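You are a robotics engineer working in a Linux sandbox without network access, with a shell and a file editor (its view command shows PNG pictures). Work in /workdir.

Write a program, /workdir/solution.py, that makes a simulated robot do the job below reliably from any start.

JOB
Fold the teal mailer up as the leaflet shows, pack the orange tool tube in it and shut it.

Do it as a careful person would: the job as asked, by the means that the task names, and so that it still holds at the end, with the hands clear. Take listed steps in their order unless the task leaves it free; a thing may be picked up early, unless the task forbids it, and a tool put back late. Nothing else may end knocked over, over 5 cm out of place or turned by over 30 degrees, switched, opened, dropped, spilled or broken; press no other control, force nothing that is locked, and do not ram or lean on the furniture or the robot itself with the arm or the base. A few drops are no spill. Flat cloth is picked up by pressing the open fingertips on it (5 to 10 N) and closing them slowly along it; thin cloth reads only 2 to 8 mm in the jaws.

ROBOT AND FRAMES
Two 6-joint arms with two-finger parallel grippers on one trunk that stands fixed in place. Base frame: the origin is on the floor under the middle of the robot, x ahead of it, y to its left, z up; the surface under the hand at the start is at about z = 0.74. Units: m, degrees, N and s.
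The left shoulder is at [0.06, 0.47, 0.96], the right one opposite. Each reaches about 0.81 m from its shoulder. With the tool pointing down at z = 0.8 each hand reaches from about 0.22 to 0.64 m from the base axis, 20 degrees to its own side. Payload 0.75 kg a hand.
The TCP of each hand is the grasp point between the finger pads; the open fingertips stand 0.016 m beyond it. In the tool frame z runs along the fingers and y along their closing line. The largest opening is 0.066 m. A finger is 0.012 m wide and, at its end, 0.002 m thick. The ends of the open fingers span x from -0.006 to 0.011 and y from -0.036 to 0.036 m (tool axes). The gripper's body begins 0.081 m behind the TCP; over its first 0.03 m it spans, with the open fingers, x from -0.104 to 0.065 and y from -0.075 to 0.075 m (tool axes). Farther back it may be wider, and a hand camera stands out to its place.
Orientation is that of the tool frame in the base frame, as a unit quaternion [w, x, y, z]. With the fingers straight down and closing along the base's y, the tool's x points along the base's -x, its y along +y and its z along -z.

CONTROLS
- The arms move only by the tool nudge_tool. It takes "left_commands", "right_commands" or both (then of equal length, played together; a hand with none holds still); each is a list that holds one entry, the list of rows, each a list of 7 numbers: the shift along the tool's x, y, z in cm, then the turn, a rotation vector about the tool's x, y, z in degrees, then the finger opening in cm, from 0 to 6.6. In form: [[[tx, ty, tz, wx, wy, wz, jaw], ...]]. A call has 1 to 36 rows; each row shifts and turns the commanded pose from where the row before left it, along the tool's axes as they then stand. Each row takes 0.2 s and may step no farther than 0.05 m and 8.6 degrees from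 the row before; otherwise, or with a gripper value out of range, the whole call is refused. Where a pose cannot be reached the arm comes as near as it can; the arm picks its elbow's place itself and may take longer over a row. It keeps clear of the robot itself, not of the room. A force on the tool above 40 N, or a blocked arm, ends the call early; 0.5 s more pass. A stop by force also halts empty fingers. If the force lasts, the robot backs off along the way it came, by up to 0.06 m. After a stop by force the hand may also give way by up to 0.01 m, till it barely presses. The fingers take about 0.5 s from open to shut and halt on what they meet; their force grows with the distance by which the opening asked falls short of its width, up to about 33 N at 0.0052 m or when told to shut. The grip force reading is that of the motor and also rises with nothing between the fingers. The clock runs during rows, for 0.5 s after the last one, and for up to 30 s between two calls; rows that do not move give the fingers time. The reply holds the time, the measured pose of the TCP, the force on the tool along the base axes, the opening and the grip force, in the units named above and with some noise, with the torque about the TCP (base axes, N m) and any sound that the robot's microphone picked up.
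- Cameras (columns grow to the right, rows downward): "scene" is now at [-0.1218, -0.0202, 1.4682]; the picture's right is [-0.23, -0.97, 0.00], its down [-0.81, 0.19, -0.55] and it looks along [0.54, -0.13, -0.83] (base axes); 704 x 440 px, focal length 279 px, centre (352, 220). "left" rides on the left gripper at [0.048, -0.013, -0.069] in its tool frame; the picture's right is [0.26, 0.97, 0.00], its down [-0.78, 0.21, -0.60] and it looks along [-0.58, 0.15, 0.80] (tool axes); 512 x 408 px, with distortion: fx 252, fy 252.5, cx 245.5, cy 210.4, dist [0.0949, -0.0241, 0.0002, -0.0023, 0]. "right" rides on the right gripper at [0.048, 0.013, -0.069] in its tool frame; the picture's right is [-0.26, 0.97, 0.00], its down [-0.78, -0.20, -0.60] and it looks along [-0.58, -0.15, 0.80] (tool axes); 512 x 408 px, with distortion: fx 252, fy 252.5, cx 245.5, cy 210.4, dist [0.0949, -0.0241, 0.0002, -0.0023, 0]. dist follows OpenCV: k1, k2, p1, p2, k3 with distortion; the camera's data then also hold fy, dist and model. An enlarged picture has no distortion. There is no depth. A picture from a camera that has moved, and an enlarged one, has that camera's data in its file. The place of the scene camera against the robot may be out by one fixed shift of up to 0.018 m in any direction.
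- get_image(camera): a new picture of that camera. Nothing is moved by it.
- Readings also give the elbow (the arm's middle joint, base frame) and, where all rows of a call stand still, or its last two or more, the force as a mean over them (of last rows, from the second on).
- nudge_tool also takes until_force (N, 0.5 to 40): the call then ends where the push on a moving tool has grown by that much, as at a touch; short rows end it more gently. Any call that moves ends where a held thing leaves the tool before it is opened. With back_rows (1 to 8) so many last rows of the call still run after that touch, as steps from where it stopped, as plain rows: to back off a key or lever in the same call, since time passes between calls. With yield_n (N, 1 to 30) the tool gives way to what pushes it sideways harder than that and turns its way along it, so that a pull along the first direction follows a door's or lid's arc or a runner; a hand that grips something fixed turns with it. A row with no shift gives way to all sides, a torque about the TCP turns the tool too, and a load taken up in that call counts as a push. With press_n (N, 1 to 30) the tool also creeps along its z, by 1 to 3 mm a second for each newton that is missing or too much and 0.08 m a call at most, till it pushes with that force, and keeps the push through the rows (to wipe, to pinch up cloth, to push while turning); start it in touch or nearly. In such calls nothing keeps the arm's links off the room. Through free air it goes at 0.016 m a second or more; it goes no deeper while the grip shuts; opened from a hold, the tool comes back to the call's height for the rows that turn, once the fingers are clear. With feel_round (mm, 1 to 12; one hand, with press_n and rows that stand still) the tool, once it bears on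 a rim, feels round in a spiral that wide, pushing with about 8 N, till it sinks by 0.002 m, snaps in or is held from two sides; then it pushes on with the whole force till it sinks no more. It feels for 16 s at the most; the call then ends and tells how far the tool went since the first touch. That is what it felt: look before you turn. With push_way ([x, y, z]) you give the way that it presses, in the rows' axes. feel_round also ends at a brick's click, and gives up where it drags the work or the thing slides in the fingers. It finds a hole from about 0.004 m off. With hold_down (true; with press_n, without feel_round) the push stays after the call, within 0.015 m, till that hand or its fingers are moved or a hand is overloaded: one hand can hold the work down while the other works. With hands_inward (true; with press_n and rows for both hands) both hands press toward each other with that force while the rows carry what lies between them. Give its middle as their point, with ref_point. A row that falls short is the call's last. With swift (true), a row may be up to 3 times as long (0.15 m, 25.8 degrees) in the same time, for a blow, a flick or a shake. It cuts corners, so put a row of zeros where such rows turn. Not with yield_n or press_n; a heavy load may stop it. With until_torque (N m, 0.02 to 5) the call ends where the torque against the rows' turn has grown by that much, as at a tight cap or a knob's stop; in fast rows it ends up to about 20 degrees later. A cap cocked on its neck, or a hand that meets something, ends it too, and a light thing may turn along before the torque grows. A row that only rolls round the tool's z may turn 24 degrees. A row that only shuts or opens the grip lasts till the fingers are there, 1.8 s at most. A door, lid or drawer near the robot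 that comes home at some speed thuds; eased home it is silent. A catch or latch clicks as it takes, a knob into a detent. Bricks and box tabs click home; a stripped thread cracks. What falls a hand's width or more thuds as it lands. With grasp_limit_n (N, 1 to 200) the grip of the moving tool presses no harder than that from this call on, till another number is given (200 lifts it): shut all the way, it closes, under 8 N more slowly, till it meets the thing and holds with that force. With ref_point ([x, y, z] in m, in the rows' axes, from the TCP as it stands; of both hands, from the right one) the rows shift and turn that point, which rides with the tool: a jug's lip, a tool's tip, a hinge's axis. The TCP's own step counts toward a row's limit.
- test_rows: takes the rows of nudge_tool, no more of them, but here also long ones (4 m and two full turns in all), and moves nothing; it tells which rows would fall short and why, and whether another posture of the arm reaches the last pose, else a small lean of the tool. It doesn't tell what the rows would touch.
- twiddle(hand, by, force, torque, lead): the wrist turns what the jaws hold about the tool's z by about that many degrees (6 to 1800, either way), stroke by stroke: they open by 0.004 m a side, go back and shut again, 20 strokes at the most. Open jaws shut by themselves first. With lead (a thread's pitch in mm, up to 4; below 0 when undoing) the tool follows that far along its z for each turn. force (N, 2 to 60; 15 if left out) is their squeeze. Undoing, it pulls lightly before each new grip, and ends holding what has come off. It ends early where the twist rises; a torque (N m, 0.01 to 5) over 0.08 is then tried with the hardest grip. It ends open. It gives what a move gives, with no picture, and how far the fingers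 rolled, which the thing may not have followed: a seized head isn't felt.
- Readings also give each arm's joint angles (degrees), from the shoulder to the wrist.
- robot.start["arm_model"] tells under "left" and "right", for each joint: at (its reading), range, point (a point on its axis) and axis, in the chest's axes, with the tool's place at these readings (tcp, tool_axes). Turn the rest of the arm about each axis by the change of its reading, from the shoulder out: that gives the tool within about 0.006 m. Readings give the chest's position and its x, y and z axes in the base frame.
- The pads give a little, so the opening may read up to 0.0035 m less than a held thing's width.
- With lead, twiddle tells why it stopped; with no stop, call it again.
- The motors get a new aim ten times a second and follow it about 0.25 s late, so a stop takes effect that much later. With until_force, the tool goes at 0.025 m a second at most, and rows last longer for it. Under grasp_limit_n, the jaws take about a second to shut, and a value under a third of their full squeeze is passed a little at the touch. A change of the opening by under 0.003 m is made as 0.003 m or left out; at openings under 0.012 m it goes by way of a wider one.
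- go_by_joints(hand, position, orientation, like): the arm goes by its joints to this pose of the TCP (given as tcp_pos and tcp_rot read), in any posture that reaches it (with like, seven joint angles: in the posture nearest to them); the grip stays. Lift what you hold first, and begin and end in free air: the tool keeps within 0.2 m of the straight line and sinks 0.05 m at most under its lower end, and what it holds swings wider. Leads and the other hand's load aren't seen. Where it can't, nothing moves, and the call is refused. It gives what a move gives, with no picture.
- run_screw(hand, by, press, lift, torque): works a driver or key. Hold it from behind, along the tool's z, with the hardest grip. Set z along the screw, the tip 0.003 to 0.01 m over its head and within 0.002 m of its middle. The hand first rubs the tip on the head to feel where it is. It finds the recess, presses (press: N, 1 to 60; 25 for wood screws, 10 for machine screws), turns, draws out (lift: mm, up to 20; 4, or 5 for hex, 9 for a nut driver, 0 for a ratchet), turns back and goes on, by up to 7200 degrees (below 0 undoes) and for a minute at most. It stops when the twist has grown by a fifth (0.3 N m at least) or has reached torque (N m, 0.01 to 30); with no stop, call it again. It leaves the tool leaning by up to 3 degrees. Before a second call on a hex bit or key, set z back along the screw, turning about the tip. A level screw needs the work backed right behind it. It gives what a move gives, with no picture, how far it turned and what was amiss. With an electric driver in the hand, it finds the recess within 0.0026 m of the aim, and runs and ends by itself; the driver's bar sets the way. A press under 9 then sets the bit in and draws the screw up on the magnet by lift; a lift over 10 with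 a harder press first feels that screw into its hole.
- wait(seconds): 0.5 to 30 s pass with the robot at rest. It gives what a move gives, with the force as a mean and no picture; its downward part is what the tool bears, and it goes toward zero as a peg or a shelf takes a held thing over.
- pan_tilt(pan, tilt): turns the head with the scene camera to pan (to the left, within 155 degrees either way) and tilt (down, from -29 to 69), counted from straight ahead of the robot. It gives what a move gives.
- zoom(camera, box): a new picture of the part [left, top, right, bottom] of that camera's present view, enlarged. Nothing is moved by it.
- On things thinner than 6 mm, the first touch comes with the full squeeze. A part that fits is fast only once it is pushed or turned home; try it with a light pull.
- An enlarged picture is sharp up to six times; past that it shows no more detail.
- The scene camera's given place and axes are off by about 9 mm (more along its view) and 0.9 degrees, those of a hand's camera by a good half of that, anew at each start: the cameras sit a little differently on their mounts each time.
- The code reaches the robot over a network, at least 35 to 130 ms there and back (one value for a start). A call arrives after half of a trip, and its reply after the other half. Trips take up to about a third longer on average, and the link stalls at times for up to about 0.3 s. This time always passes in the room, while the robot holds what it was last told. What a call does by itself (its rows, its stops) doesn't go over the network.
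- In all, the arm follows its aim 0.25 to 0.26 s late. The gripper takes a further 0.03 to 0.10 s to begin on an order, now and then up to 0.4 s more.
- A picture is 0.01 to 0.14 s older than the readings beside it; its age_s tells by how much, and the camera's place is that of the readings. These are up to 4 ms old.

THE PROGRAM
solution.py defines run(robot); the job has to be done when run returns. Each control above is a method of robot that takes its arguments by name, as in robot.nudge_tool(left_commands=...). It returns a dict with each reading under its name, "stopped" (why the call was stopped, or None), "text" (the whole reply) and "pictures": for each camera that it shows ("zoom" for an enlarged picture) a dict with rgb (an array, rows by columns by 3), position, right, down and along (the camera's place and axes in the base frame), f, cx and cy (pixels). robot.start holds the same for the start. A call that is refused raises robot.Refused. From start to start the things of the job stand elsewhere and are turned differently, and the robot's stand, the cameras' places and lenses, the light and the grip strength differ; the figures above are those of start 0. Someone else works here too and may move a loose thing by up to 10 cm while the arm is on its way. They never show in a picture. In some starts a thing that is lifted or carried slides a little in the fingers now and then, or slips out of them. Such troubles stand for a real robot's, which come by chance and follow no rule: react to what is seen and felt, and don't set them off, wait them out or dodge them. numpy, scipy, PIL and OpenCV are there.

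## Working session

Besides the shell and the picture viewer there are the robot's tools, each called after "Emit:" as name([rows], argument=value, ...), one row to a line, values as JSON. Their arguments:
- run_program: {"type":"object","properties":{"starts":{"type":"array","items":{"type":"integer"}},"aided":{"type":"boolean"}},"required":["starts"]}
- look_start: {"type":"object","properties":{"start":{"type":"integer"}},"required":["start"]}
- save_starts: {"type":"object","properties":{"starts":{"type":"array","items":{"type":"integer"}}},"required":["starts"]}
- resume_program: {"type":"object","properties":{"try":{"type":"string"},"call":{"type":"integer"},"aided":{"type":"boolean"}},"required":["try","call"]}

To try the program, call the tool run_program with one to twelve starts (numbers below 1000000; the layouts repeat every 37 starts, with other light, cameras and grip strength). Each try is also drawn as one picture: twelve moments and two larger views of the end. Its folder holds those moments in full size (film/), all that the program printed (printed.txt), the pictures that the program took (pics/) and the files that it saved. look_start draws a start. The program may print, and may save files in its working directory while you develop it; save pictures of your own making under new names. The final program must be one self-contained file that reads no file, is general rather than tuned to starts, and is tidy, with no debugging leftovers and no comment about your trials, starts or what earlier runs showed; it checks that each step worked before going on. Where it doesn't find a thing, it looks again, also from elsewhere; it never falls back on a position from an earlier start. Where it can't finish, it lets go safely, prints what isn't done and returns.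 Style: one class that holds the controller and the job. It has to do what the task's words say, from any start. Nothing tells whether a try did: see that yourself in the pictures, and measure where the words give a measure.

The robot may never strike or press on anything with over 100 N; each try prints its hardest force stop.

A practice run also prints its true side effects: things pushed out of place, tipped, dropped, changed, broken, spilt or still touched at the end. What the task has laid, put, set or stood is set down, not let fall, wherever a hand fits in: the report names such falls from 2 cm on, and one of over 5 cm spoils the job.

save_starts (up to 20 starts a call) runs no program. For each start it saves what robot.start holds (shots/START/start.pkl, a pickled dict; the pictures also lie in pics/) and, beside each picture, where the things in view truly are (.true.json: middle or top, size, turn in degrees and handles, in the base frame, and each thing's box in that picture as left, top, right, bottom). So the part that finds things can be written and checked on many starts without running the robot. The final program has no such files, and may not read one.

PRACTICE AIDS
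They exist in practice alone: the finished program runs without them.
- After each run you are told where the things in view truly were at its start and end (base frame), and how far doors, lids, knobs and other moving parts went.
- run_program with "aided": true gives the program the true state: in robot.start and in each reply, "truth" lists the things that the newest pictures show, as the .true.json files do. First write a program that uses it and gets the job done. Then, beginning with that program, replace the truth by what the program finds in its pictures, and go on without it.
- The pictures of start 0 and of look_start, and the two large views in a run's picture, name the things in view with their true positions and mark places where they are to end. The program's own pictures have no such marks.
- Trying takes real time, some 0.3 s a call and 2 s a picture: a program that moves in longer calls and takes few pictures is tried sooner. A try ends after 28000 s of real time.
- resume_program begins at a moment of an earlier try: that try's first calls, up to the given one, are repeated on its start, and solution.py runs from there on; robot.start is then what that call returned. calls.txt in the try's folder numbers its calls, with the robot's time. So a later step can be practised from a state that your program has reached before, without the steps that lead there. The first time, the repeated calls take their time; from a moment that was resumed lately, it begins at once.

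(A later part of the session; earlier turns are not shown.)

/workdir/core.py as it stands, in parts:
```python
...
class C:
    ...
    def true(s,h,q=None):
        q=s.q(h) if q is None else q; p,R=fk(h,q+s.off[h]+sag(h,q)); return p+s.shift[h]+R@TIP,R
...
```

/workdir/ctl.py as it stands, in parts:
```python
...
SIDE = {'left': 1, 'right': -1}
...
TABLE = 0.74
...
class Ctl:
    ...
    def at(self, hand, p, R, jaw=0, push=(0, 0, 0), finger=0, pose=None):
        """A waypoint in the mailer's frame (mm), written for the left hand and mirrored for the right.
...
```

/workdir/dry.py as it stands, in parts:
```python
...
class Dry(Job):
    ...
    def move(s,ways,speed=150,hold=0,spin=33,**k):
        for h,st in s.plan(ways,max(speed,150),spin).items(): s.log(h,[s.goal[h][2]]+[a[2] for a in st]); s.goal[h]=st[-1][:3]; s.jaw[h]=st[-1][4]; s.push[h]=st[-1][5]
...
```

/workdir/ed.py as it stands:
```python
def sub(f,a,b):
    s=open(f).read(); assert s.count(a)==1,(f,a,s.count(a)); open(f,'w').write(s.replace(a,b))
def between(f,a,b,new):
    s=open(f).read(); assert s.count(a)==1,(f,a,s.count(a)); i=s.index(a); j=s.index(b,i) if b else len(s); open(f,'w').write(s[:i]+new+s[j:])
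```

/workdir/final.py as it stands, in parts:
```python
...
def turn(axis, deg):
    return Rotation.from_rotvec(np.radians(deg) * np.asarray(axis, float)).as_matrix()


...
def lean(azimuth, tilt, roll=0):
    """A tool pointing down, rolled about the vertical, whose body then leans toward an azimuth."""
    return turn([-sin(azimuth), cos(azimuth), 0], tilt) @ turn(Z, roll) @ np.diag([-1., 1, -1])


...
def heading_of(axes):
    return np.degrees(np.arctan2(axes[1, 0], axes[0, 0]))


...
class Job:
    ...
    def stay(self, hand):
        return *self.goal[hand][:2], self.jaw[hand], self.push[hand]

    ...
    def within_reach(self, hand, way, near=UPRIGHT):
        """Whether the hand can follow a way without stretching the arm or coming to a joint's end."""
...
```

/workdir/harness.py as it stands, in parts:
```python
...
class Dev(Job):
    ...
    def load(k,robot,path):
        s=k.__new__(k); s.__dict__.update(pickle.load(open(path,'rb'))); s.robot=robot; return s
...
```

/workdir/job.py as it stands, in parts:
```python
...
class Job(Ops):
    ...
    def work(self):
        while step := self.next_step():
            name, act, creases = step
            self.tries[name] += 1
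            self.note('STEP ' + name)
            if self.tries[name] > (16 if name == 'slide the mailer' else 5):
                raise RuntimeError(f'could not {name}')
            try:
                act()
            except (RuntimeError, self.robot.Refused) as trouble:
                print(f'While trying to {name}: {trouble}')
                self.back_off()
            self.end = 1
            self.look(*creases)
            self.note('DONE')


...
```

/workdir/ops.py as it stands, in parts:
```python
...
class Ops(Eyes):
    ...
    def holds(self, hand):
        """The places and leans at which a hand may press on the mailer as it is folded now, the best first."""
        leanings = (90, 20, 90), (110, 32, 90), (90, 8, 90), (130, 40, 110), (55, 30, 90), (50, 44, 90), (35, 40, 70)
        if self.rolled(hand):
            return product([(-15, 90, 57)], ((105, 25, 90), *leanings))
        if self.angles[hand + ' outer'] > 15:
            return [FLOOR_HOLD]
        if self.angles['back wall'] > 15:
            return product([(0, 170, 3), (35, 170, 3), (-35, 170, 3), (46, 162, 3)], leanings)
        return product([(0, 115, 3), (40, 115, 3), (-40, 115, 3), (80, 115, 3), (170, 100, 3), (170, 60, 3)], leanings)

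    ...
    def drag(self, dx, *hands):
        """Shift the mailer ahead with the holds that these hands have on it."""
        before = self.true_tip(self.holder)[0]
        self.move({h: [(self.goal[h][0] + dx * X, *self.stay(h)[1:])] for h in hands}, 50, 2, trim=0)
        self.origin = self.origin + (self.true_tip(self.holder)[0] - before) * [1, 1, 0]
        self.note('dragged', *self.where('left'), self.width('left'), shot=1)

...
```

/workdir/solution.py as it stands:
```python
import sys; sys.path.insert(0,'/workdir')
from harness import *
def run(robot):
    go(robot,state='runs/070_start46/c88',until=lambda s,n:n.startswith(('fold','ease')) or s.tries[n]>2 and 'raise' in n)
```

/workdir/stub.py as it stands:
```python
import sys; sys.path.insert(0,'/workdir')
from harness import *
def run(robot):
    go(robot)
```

```bash
cd /workdir && cat > hl.sh <<'E'
grep -E 'STEP|grip|alone|dragged|tipped|both|deep|handed|pressed|FORCE|STOP|REFUSED' runs/$1*/log.txt | grep -v 'grip [0-9.]* |' | sed 's/^runs.[0-9]*_start//; s/.log.txt//' | cut -c1-150
E
sh hl.sh 076
```

```text
#89 0s STEP raise the back wall 
#124 189s grip 75.7 74.4 42.5 2.7 | bw=62 lbe=17 | M[-2 -2  0] 0 t0 lerr[-2 -1  4] rerr[-5 -2  1]
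STOP #125 stopped in row 5 (right hand): the force on the tool passed its limit at 40 N (the readings are from after the stop); the commanded pose is 
#131 202s STEP slide the mailer 
#147 226s STEP raise the back wall 
#167 258s grip 75.2 76.3 40.8 2.4 | bw=63 lbe=16 | M[-1 -4  0] 0 t0 lerr[-3  0  2]
STOP #168 stopped in row 5 (right hand): the force on the tool passed its limit at 40 N (the readings are from after the stop); the commanded pose is 
#174 271s STEP slide the mailer 
```

```bash
cd /workdir && sed -n '/^#241 /,/^#261 /p;/^#300 /,/^#332 /p;/^#375 /,/^#407 /p' runs/073_start46/log.txt | grep -v tube | cut -c1-140; python3 pv.py 3 0.8 073_start46:247,253,258,306,309,382
```

```text
#241 356s STEP slide the mailer 
#245 363s look 337 20 -27 sh0.92 n242 M[ 1 -3 -1] -1 t0 | bw=73
#250 370s look 354 6 -7 sh0.90 n276 M[ 0 -4  0] 0 t0 | bw=72?
#252 373s look 350 4 -3 sh0.90 n261 M[ 0 -3  1] 0 t0 | bw=72?
#254 374s look 347 4 -2 sh0.91 n261 M[ 0 -4  1] 0 t0 | bw=72?
STOP #255 stopped in row 4 (right hand): the force on the tool passed its limit at 40 N (the readings are from after the stop); the commande
#260 386s look 347 5 -2 sh0.93 n296 M[-1 -4  1] -0 t0 | bw=72?
#300 447s STEP slide the mailer 
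#304 456s look 302 22 -25 sh0.94 n232 M[ 1 -3  0] -0 t0 | bw=80
#308 464s FORCE r [-22  -4  22]
#309 464s look 342 5 -4 sh0.92 n284 M[ 0 -3  0] 0 t0 | bw=75?
STOP #310 stopped in row 3 (right hand): the force on the tool passed its limit at 48 N (the readings are from after the stop); the commande
#315 474s look 342 5 -4 sh0.92 n300 M[ 0 -3  1] 0 t0 | bw=75?
#316 474s STEP slide the mailer 
#320 481s look 342 5 -4 sh0.92 n290 M[ 0 -3  1] 0 t0 | bw=75?
#325 487s look 346 4 -2 sh0.91 n275 M[-1 -4  1] 0 t0 | bw=75?
#327 488s look 347 1 -0 sh0.91 n269 M[-1 -3  1] -1 t0 | bw=75?
#331 494s look 347 1 -1 sh0.92 n293 M[-1 -3  1] -0 t0 | bw=75?
#375 557s STEP slide the mailer 
#379 568s look 277 33 -24 sh0.91 n209 M[ 2 -3  0] 0 t0 | bw=82
#383 576s FORCE r [-35  -3  20]
#384 576s look 333 9 -3 sh0.91 n264 M[ 0 -4  1] -0 t0 | bw=77
STOP #385 stopped in row 2 (right hand): the force on the tool passed its limit at 45 N (the readings are from after the stop); the commande
#390 587s look 333 9 -3 sh0.91 n274 M[ 0 -4  1] -0 t0 | bw=77?
#391 587s STEP slide the mailer 
#395 593s look 333 9 -3 sh0.91 n263 M[ 0 -4  1] -0 t0 | bw=77?
#400 599s look 341 4 -1 sh0.91 n274 M[-1 -3  1] 0 t0 | bw=78?
#402 601s look 345 1 -0 sh0.91 n273 M[ 0 -3  1] 0 t0 | bw=77?
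#406 606s look 346 1 -0 sh0.92 n292 M[-1 -3  1] 0 t0 | bw=78?
```

View /workdir/m.png

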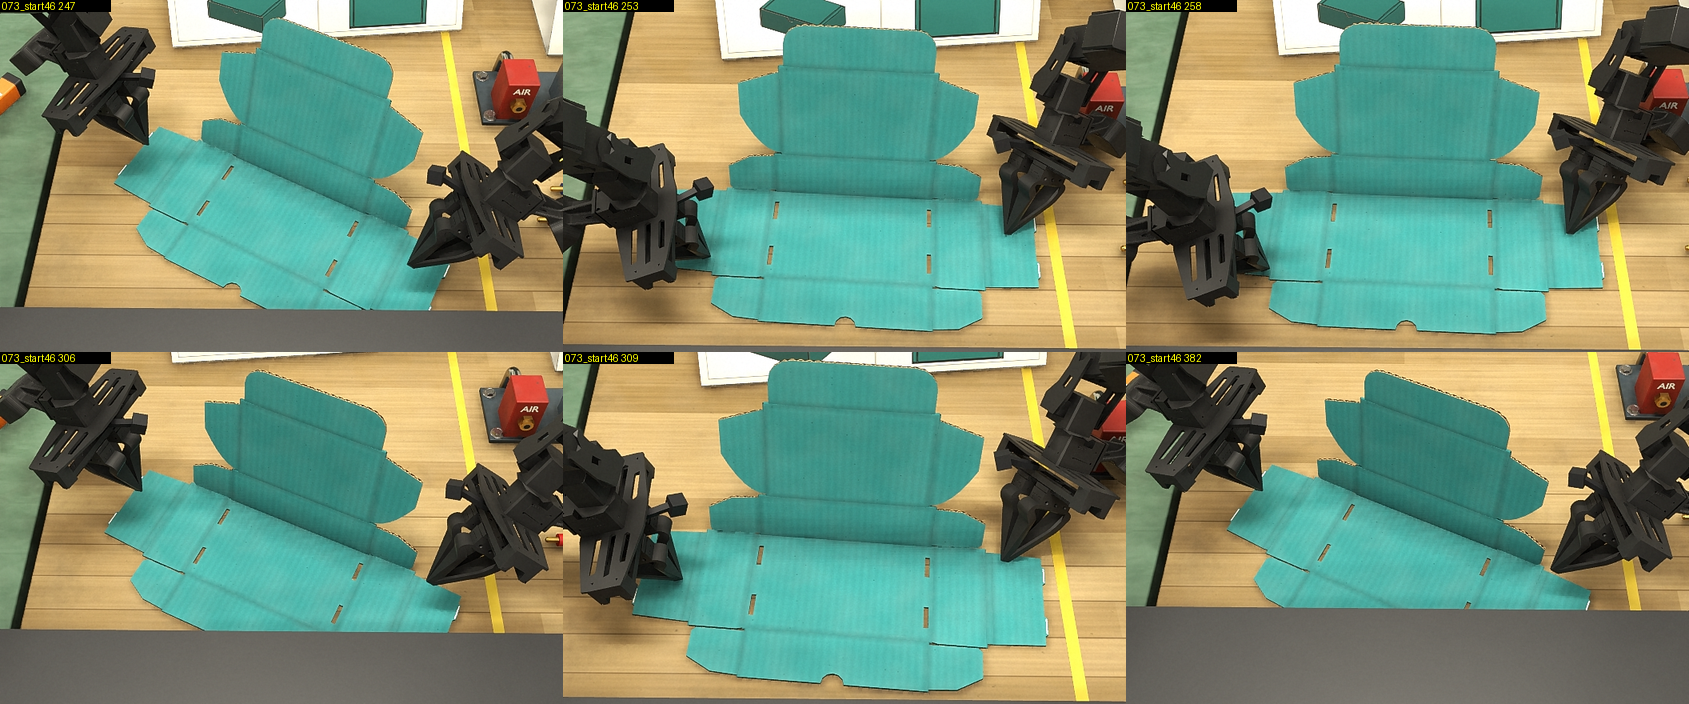

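```bash
cd /workdir && cat t72.py | head -50; ls shots | tr '\n' ' '
```

```text
from dry import *
for x,y,h in ((0.278,0.045,-30),(0.25,0,-25),(0.25,0,30),(0.262,-0.03,40),(0.24,0.03,-40)):
    s=Dry(x,y,h,{k:np.zeros(18) for k in SIDE}); s.angles['back wall']=80; s.holder=None
    try: s.slide(0.42,0)
    except RuntimeError as e: print(e)
    print(x,h,{(f,h) for f,h,q in s.rec[2:]},s.origin.round(3),[ (np.vstack([q for f,hh,q in s.rec[2:]]).min(0)).round(),(np.vstack([q for f,hh,q in s.rec[2:]]).max(0)).round()])
0 1 10 11 12 13 14 15 16 17 18 19 2 3 4 5 6 7 8 9 
```

```bash
cd /workdir && cat > t74.py <<'E'
from dry import *
import json,glob
def pick(s,x,y):
    start, heading = s.origin, heading_of(s.axes)
    early = np.sign(start[0] - x)
    poses = [(start + (k + early * k * (1 - k)) * ([x, y, TABLE] - start), turn(Z, (1 - k) * heading)) for k in np.linspace(0, 1, 7)]
    out=[]
    for hand in SIDE:
        for place, leaning in s.holds(hand):
            way = [s.at(hand, place, lean(*leaning), 0, -7 * Z, pose=pose) for pose in poses]
            nearest = min(tip[0] - 0.1 * R[0, 2] - np.abs(R[0, :2]) @ [0.022, 0.077] for tip, R, *_ in way)
            if nearest > 0.206 and s.within_reach(hand, way): out.append((place[:2],leaning[:2])); break
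        else: out.append(None)
    return out
if __name__=='__main__':
  for k in range(20):
    T=json.load(open(glob.glob(f'shots/{k}/pics/*scene.true.json')[0])); T=T if isinstance(T,list) else T.get('things',T)
    m=[t for t in T if t['name']=='teal mailer'][0]
    s=Dry(*m['centre'][:2],(m['yaw']+90+180)%360-180,{k:np.zeros(18) for k in SIDE})
    print(k,m['centre'][:2],round(heading_of(s.axes)),pick(s,0.345,0))
E
OMP_NUM_THREADS=1 python3 t74.py; sed -n '/    def slide/,/heights = /p' ops_v7.py
```

```text
0 [0.336, -0.045] -6 [((0, 115), (90, 20)), ((0, 115), (90, 20))]
1 [0.359, -0.017] -3 [((0, 115), (90, 20)), ((0, 115), (90, 20))]
2 [0.255, -0.02] -22 [((0, 115), (90, 20)), ((40, 115), (35, 40))]
3 [0.289, 0.02] 20 [((0, 115), (35, 40)), ((0, 115), (90, 20))]
4 [0.338, -0.158] -9 [((0, 115), (90, 20)), ((0, 115), (90, 20))]
5 [0.279, -0.017] 12 [((0, 115), (50, 44)), ((0, 115), (90, 20))]
6 [0.254, -0.052] -14 [((0, 115), (90, 20)), ((40, 115), (50, 44))]
7 [0.402, -0.082] -37 [((0, 115), (110, 32)), ((0, 115), (90, 20))]
8 [0.317, -0.044] -28 [((0, 115), (90, 20)), ((0, 115), (35, 40))]
9 [0.313, 0.0] 9 [((0, 115), (90, 20)), ((0, 115), (90, 20))]
10 [0.321, -0.136] 34 [((40, 115), (55, 30)), ((0, 115), (90, 20))]
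11 [0.333, -0.007] 14 [((0, 115), (90, 20)), ((0, 115), (90, 20))]
12 [0.392, -0.112] -37 [((0, 115), (110, 32)), ((0, 115), (90, 20))]
13 [0.259, 0.133] 37 [((170, 100), (90, 20)), ((0, 115), (90, 20))]
14 [0.283, -0.068] -27 [((0, 115), (90, 20)), ((40, 115), (35, 40))]
15 [0.352, 0.02] -14 [((0, 115), (90, 20)), ((0, 115), (90, 20))]
16 [0.241, -0.035] 24 [((80, 115), (50, 44)), ((0, 115), (90, 20))]
17 [0.332, 0.087] -3 [((0, 115), (90, 20)), ((0, 115), (90, 20))]
18 [0.322, -0.048] 1 [((0, 115), (90, 20)), ((0, 115), (90, 20))]
19 [0.332, -0.124] -13 [((0, 115), (90, 20)), ((0, 115), (90, 20))]
    def slide(self, x, y):
        """Drag the mailer square to the robot at this place, with a hand on each side."""
        start, heading = self.origin, heading_of(self.axes)
        early = np.sign(start[0] - x)      # turn it where it is farthest from the leaflet
        poses = [(start + (k + early * k * (1 - k)) * ([x, y, TABLE] - start), turn(Z, (1 - k) * heading))
                 for k in np.linspace(0, 1, 7)]
        spots = {}
        for hand in SIDE:
            leanings = (90, 20, 90), (110, 32, 90), (90, 8, 90), (130, 40, 110), (55, 30, 90)
            if self.rolled(hand):
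                places, leanings = [(-15, 90, 57)], ((105, 25, 90), *leanings)
            elif self.angles[hand + ' outer'] > 15:
                places, leanings = [FLOOR_HOLD[0]], [FLOOR_HOLD[1]]
            elif self.angles['back wall'] > 15:
                places = [(0, 170, 3), (35, 170, 3), (-35, 170, 3)]
            else:
                places = [(0, 115, 3), (40, 115, 3), (-40, 115, 3), (80, 115, 3), (170, 100, 3), (170, 60, 3)]
            for place, leaning in product(places, leanings):
                way = [self.at(hand, place, lean(*leaning), 0, -7 * Z, pose=pose) for pose in poses]
                if min(tip[0] - 0.1 * R[0, 2] for tip, R, *_ in way) > 0.283 and self.within_reach(hand, way):
                    spots[hand] = place, lean(*leaning)
                    break
            else:
                raise RuntimeError(f'the {hand} hand finds no hold on the mailer')
        heights = self.hold_down(spots, 8)
```

```bash
cd /workdir && python3 - <<'E'
from ed import *
sub('ops.py',"(130, 40, 110), (55, 30, 90), (50, 44, 90), (35, 40, 70)\n","(130, 40, 110), (55, 30, 90)\n")
sub('ops.py',"(-35, 170, 3), (46, 162, 3)], leanings)","(-35, 170, 3)], leanings)")
sub('ops.py','''        self.move({h: [(self.goal[h][0] + dx * X, *self.stay(h)[1:])] for h in hands}, 50, 2, trim=0)
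''','''        light = {h: (*self.stay(h)[1:3], -9 * Z * (h == self.holder)) for h in hands}      # a finger that presses hard digs in
        self.move({h: [(self.goal[h][0] + k * dx * X, *light[h]) for k in (0, 1)] for h in hands}, 50, 2, trim=0)
''')
E
OMP_NUM_THREADS=1 python3 t74.py; cat > t75.py <<'E'
from t74 import *
rng=np.random.default_rng(1); c=Counter()
for i in range(300):
    x,y,h=rng.uniform(.235,.41),rng.uniform(-.17,.15),rng.uniform(-40,40)
    s=Dry(x,y,h,{k:np.zeros(18) for k in SIDE}); p=pick(s,rng.choice([.28,.32,.345]),0)
    for q in p: c[q]+=1
    if None in p: print(round(x,3),round(y,3),round(h),p)
for k,v in c.most_common(): print(k,v)
E
OMP_NUM_THREADS=1 python3 t75.py
```

```text
0 [0.336, -0.045] -6 [((0, 115), (90, 20)), ((0, 115), (90, 20))]
1 [0.359, -0.017] -3 [((0, 115), (90, 20)), ((0, 115), (90, 20))]
2 [0.255, -0.02] -22 [((0, 115), (90, 20)), ((80, 115), (55, 30))]
3 [0.289, 0.02] 20 [((40, 115), (55, 30)), ((0, 115), (90, 20))]
4 [0.338, -0.158] -9 [((0, 115), (90, 20)), ((0, 115), (90, 20))]
5 [0.279, -0.017] 12 [((40, 115), (90, 20)), ((0, 115), (90, 20))]
6 [0.254, -0.052] -14 [((0, 115), (90, 20)), ((80, 115), (90, 20))]
7 [0.402, -0.082] -37 [((0, 115), (110, 32)), ((0, 115), (90, 20))]
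8 [0.317, -0.044] -28 [((0, 115), (90, 20)), ((40, 115), (55, 30))]
9 [0.313, 0.0] 9 [((0, 115), (90, 20)), ((0, 115), (90, 20))]
10 [0.321, -0.136] 34 [((40, 115), (55, 30)), ((0, 115), (90, 20))]
11 [0.333, -0.007] 14 [((0, 115), (90, 20)), ((0, 115), (90, 20))]
12 [0.392, -0.112] -37 [((0, 115), (110, 32)), ((0, 115), (90, 20))]
13 [0.259, 0.133] 37 [((170, 100), (90, 20)), ((0, 115), (90, 20))]
14 [0.283, -0.068] -27 [((0, 115), (90, 20)), ((80, 115), (90, 20))]
15 [0.352, 0.02] -14 [((0, 115), (90, 20)), ((0, 115), (90, 20))]
16 [0.241, -0.035] 24 [((170, 100), (90, 20)), ((0, 115), (90, 20))]
17 [0.332, 0.087] -3 [((0, 115), (90, 20)), ((0, 115), (90, 20))]
18 [0.322, -0.048] 1 [((0, 115), (90, 20)), ((0, 115), (90, 20))]
19 [0.332, -0.124] -13 [((0, 115), (90, 20)), ((0, 115), (90, 20))]
0.399 -0.163 -31 [None, ((0, 115), (90, 20))]
0.347 -0.155 -35 [None, ((40, 115), (90, 20))]
0.38 0.129 32 [((0, 115), (55, 30)), None]
0.39 0.15 36 [((0, 115), (90, 20)), None]
((0, 115), (90, 20)) 270
((0, 115), (55, 30)) 173
((40, 115), (55, 30)) 49
((80, 115), (55, 30)) 25
((170, 100), (90, 20)) 25
((40, 115), (90, 20)) 16
((80, 115), (90, 20)) 15
((40, 115), (110, 32)) 7
((0, 115), (110, 32)) 6
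None 4
((170, 100), (55, 30)) 3
((170, 100), (110, 32)) 3
((0, 115), (90, 8)) 3
((40, 115), (90, 8)) 1
```

```bash
cd /workdir && python3 - <<'E'
from ed import *
sub('ops.py',"        return product([(0, 115, 3), (40, 115, 3), (-40, 115, 3), (80, 115, 3), (170, 100, 3), (170, 60, 3)], leanings)",
"        return product([*((u, 115, 3) for u in (0, 40, -40, 80, -80)), (170, 100, 3), (170, 60, 3)], leanings)")
E
OMP_NUM_THREADS=1 python3 t75.py | head -4
```

```text
0.399 -0.163 -31 [None, ((0, 115), (90, 20))]
0.347 -0.155 -35 [None, ((40, 115), (90, 20))]
0.38 0.129 32 [((0, 115), (55, 30)), None]
0.39 0.15 36 [((0, 115), (90, 20)), None]
```

Emit:
resume_program(try="070_start46", call=88, aided=true)

```text
start 46: the program ran to its end; ended at 423 s after 212 calls; force stops 0; side effects: none; picture: runs/077_start46/film.png
truly, at the start (base frame, m): teal mailer middle [0.313, 0.0, 0.741], turned -81.0 degrees; orange tool tube middle [0.516, 0.224, 0.753], turned -32.0 degrees; teal mailer inside top [0.317, 0.001, 0.743], turned -81.0 degrees; teal mailer right front ear middle [0.25, -0.126, 0.741], turned to -0.0 degrees (shut 90.0, open 0.0); teal mailer right outer wall middle [0.331, -0.119, 0.741], turned to -0.0 degrees (shut 90.0, open 0.0); teal mailer front wall middle [0.231, -0.013, 0.741], turned to 0.0 degrees (shut 90.0, open 0.0); teal mailer right wall top middle [0.336, -0.148, 0.741], turned to 0.0 degrees (shut 90.0, open 0.0); teal mailer right inner wall middle [0.341, -0.177, 0.741], turned to 0.0 degrees (shut 90.0, open 0.0); teal mailer right back ear middle [0.411, -0.101, 0.741], turned to 0.0 degrees (shut 90.0, open 0.0); teal mailer back wall middle [0.395, 0.013, 0.741], turned to -0.0 degrees (shut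 90.0, open 0.0); teal mailer left front ear middle [0.214, 0.101, 0.741], turned to -0.0 degrees (shut 90.0, open 0.0); teal mailer left outer wall middle [0.294, 0.119, 0.741], turned to -0.0 degrees (shut 90.0, open 0.0); teal mailer left back ear middle [0.376, 0.126, 0.741], turned to 0.0 degrees (shut 90.0, open 0.0); teal mailer left lid wing middle [0.461, 0.126, 0.741], turned to 0.0 degrees (shut 90.0, open 0.0); teal mailer right lid wing middle [0.492, -0.074, 0.741], turned to 0.0 degrees (shut 90.0, open 0.0); teal mailer left inner wall middle [0.285, 0.177, 0.741], turned to 0.0 degrees (shut 90.0, open 0.0)
truly, at the end (base frame, m): teal mailer middle [0.385, 0.037, 0.742], turned -90.0 degrees; orange tool tube middle [0.488, 0.407, 0.753], turned -31.0 degrees; teal mailer inside top [0.389, 0.037, 0.743], turned -90.0 degrees; teal mailer left lid wing middle [0.476, 0.137, 0.845], turned to -1.4 degrees (shut 90.0, open 0.0); teal mailer tuck flap middle [0.498, 0.036, 0.918], turned to -0.0 degrees (shut 90.0, open 0.0); yellow hose plug middle [0.424, -0.339, 0.747], turned 0.0 degrees; teal mailer left back ear middle [0.454, 0.151, 0.764], turned to -9.9 degrees (shut 90.0, open 0.0); teal mailer lid middle [0.474, 0.036, 0.844], turned to -0.3 degrees (shut 90.0, open 0.0); teal mailer right lid wing middle [0.474, -0.065, 0.846], turned to 0.0 degrees (shut 90.0, open 0.0); blue hose plug middle [0.379, -0.344, 0.747], turned 0.0 degrees; teal mailer left inner wall middle [0.386, 0.216, 0.742], turned to 0.1 degrees (shut 90.0, open 0.0); teal mailer left wall top middle [0.386, 0.187, 0.742], turned to -0.1 degrees (shut 90.0, open 0.0); red hose plug middle [0.334, -0.319, 0.747], turned 0.0 degrees; teal mailer left outer wall middle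 [0.386, 0.157, 0.742], turned to -0.0 degrees (shut 90.0, open 0.0); teal mailer left front ear middle [0.321, 0.15, 0.767], turned to -20.8 degrees (shut 90.0, open 0.0); teal mailer right inner wall middle [0.383, -0.142, 0.742], turned to 0.2 degrees (shut 90.0, open 0.0)
truly, parts that move: teal mailer right front ear turns from 90 (shut) to 0 (open) degrees: -0 at the start, -42.7 to 1.1 on the way, -21 at the end; teal mailer right outer wall turns from 90 (shut) to 0 (open) degrees: -0 at the start, -0 to 0.7 on the way, 0 at the end; teal mailer front wall turns from 90 (shut) to 0 (open) degrees: 0 at the start, 0 to 152 on the way, 90.2 at the end; teal mailer right wall top turns from 90 (shut) to 0 (open) degrees: 0 at the start, -0.3 to 0.6 on the way, -0.2 at the end; teal mailer right inner wall turns from 90 (shut) to 0 (open) degrees: 0 at the start, 0 to 0.3 on the way, 0.2 at the end; teal mailer right back ear turns from 90 (shut) to 0 (open) degrees: 0 at the start, -31.9 to 0 on the way, -12 at the end; teal mailer back wall turns from 90 (shut) to 0 (open) degrees: -0 at the start, -0 to 149.2 on the way, 72.5 at the end; teal mailer left front ear turns from 90 (shut) to 0 (open) degrees: -0 at the start, -42.7 to 34.9 on the way, -20.8 at the end
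until 300
{'slide the mailer': 4}
```

```bash
cd /workdir && sh hl.sh 077; tail -2 runs/077*/log.txt | cut -c1-150
```

```text
#89 0s STEP raise the back wall 
#124 190s grip 77.1 72.2 46.3 2.7 | bw=62 lbe=17 l=3 | M[-2 -2  0] 1 t0 lerr[-1 -4  8] rerr[-5 -2  1]
#126 192s dragged 80.8 65.7 44.5 3.0 | bw=58 lbe=17 l=5 | M[-3 -7  0] -1 t0 lerr[-4 -4  6] rerr[-12   4   1]
#131 200s alone 48.9 69.3 51.7 | bw=93 lbe=17 | M[-9 -1  1] -4 t0 lerr[-14  -8   8]
#132 204s tipped 22.4 73.2 36.9 2.4 lerr[-4 -4  5]
#137 212s both 26.9 -9.6 33.9 | bw=140 lbe=-5 l=-6 rbe=-5 | M[ 1 -3  0] -0 t0 lerr[-6 -4  2]
#140 214s deep 142.9 25.1 -8.9 32.5 4.6 | bw=143 lbe=-15 l=-8 rbe=-14 | M[ 0 -3  0] 0 t0 lerr[-2 -6  4] rerr[0 0 5]
#143 216s deep 143.1 24.9 -9.0 32.4 4.6 | bw=143 lbe=-16 l=-8 rbe=-14 | M[ 0 -3  0] 0 t0 lerr[-2 -6  4] rerr[0 0 5]
#145 218s handed 21.6 -6.9 27.8 | bw=145 lbe=-21 rbe=-20 | M[-6 -3  0] -4 t0 lerr[ 2 -1  3] rerr[ 0 -3  2]
#151 223s pressed 16.0 1.2 28.6 -7.5 25.9 | bw=147 lbe=-26 rbe=-26 | M[ 1 -3  0] -0 t0 rerr[ 3 -3  2]
#156 226s pressed 17.1 -0.2 28.7 -7.4 24.8 | bw=148 lbe=-28 rbe=-28 | M[ 0 -4  0] -0 t0 rerr[ 3 -3  1]
#161 228s pressed 16.9 -0.4 28.6 -7.3 24.7 | bw=149 lbe=-30 rbe=-30 | M[ 0 -4  0] -0 t0 rerr[ 3 -3  1]
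#166 231s pressed 16.6 -0.8 28.5 -7.4 24.4 | bw=149 lbe=-32 rbe=-32 | M[ 0 -4  0] -0 t0 rerr[ 2 -3  1]
#172 239s STEP slide the mailer 
#188 264s STEP raise the front wall 
#223 321s grip 72.6 75.0 45.6 2.4 | bw=84 fw=59 lbe=-11 lfe=15 rbe=-14 | M[ 3 -4  0] -6 t0 lerr[ 5 -1  7] rerr[ 3 -2  1]
#228 330s alone 57.3 73.5 50.7 | bw=84 fw=76 lbe=-11 lfe=15 | M[ 7 -1  1] -4 t0 lerr[ 5 -4  7]
#229 333s tipped 25.8 75.5 40.0 2.4 lerr[ 0 -2  8]
#234 340s both 30.8 14.6 34.1 | bw=77 fw=139 lbe=-11 lfe=-3 rbe=-14 rfe=-4 | M[-3 -1  0] 2 t0 lerr[4 0 2] rerr[-5  7  3]
#237 342s deep 144.5 26.7 16.5 29.8 4.9 | bw=71 fw=146 lbe=-10 lfe=-20 rbe=-14 rfe=-20 | M[-2 -3  0] -0 t0 lerr[-4 -5  2] rerr[-6  7  3]
#239 345s handed 20.2 22.0 27.6 | bw=67 fw=148 lbe=-10 lfe=-27 rbe=-12 rfe=-26 | M[ 4 -7  0] 4 t0
#243 350s pressed 11.0 1.7 33.2 16.7 22.7 | bw=68 fw=150 lbe=-10 lfe=-31 rbe=-12 rfe=-31 | M[-2 -3  0] -0 t0
#246 352s pressed 12.5 1.0 33.5 16.3 22.1 | bw=68 fw=150 lbe=-10 lfe=-35 rbe=-12 rfe=-36 | M[-3 -3  0] -0 t0
#249 354s pressed 13.4 0.7 33.4 16.3 21.9 | bw=68 fw=151 lbe=-10 lfe=-38 rbe=-12 rfe=-38 | M[-3 -3  0] -0 t0
#252 356s pressed 14.0 0.0 33.2 16.4 21.6 | bw=68 fw=151 lbe=-10 lfe=-40 rbe=-12 rfe=-40 | M[-3 -3  0] -0 t0
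#255 359s pressed 14.0 -0.6 33.4 16.5 21.1 | bw=68 fw=152 lbe=-10 lfe=-43 rbe=-12 rfe=-43 | M[-3 -3  0] -0 t0
#261 366s STEP slide the mailer 
#284 403s STEP slide the mailer 
#299 423s look 386 41 -0 sh0.88 n410 M[-1 -4  0] 0 t0 | fw=89? bw=74? lfe=-20 lbe=-11 rfe=-21? rbe=-13?
#300 423s tube 492.0 416.0 -32.0 83.4 true 488 407 -31 z13 t0
```

```bash
cd /workdir && sed -n '/^#25[6-9] /,$p' runs/077*/log.txt | grep -v tube | cut -c1-100; python3 pv.py 3 0.8 077_start46:268,272,278,282,290,297
```

```text
#259 366s look 453 3 12 sh0.88 n429 M[-3 -3  0] -0 t0 | fw=89? bw=71? lfe=-21 lbe=-10? rfe=-20 rbe=-
#260 366s look 453 3 12 sh0.88 n426 M[-3 -3  0] -0 t0 | fw=89? bw=71? l=-4? lfe=-21 lbe=-10? rfe=-20
#261 366s STEP slide the mailer 
#265 381s look 453 3 12 sh0.87 n412 M[-3 -3  0] -0 t0 | fw=89? bw=71? l=-4? lfe=-21 lbe=-10 rfe=-20 
#270 388s look 405 38 4 sh0.31 n135 M[ 4 -9  0] 3 t0 | fw=86(90) bw=71? lfe=-25(-21) lbe=-12(-10) lw
#272 388s look 412 33 7 sh0.88 n386 M[-2 -4  0] -0 t0 | fw=89 bw=74? lfe=-21 lbe=-11 rfe=-20 rbe=-13
#274 392s look 407 34 4 sh0.89 n386 M[-3 -3  0] -0 t0 | fw=89 bw=74? lfe=-21 lbe=-11 rfe=-21 rbe=-13
#276 393s look 413 38 3 sh0.89 n383 M[-2 -3 -1] 0 t0 | fw=89 bw=74? lfe=-21 lbe=-11 rfe=-21 rbe=-13
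#278 395s look 417 38 1 sh0.89 n385 M[-2 -4  0] -0 t0 | fw=89 bw=74? lfe=-21 lbe=-11 rfe=-21 rbe=-13
#283 403s look 420 37 1 sh0.90 n416 M[-2 -4 -1] 0 t0 | fw=89 bw=74(72) lfe=-21 lbe=-11 rfe=-21? rbe=
#284 403s STEP slide the mailer 
#288 409s look 420 37 1 sh0.88 n394 M[-2 -4 -1] 0 t0 | fw=89 bw=74? lfe=-21 lbe=-11 rfe=-21 rbe=-13
#293 415s look 397 40 -0 sh0.88 n394 M[-2 -4  0] 0 t0 | fw=89 bw=74? lfe=-21 lbe=-11 rfe=-21 rbe=-13
#295 417s look 387 41 -0 sh0.88 n392 M[-2 -4  0] 0 t0 | fw=89 bw=74? lfe=-20 lbe=-11 rfe=-21 rbe=-13
#299 423s look 386 41 -0 sh0.88 n410 M[-1 -4  0] 0 t0 | fw=89? bw=74? lfe=-20 lbe=-11 rfe=-21? rbe=-
```

View /workdir/m.png

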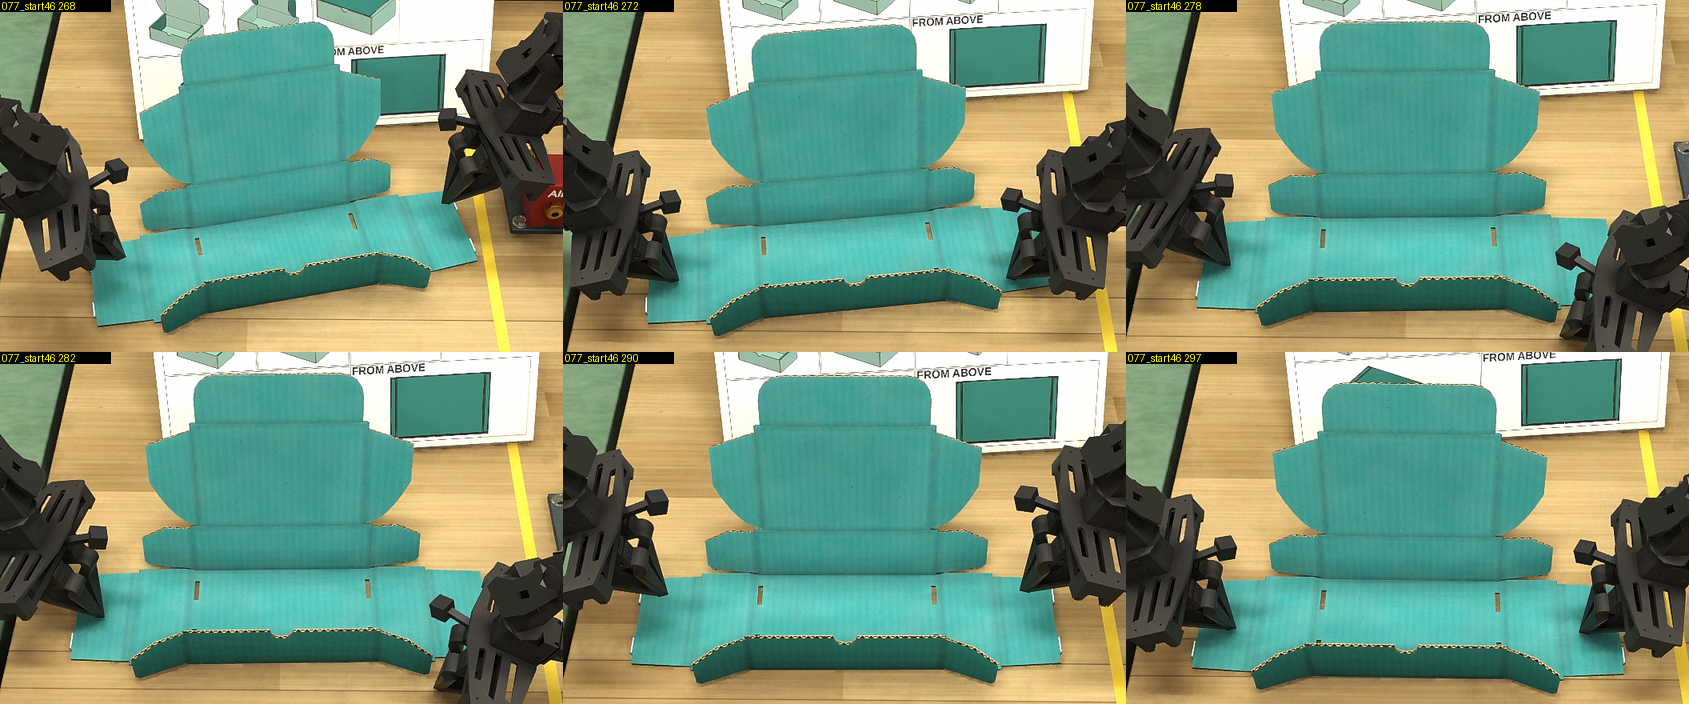

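```bash
cd /workdir && python3 - <<'E'
from ed import *
sub('job.py',"(16 if name == 'slide the mailer' else 5)","(24 if name == 'slide the mailer' else 7)")
E
cp stub.py solution.py; cp ops.py ops_v10.py; cat st.sh
```

```text
#!/bin/bash
# st.sh run : steps per start, compact
for d in /workdir/runs/$1*; do echo "== $(basename $d)"; grep -E "STEP|STOP|REFUSED" $d/log.txt | sed -E 's/ [0-9]+s STEP//; s/ the / /g; s/fold |raise | mailer//g; s/left /l-/; s/right /r-/; s/ $//; s/(STOP.{40}).*/\1/' | tr '\n' ';'; echo; done
```

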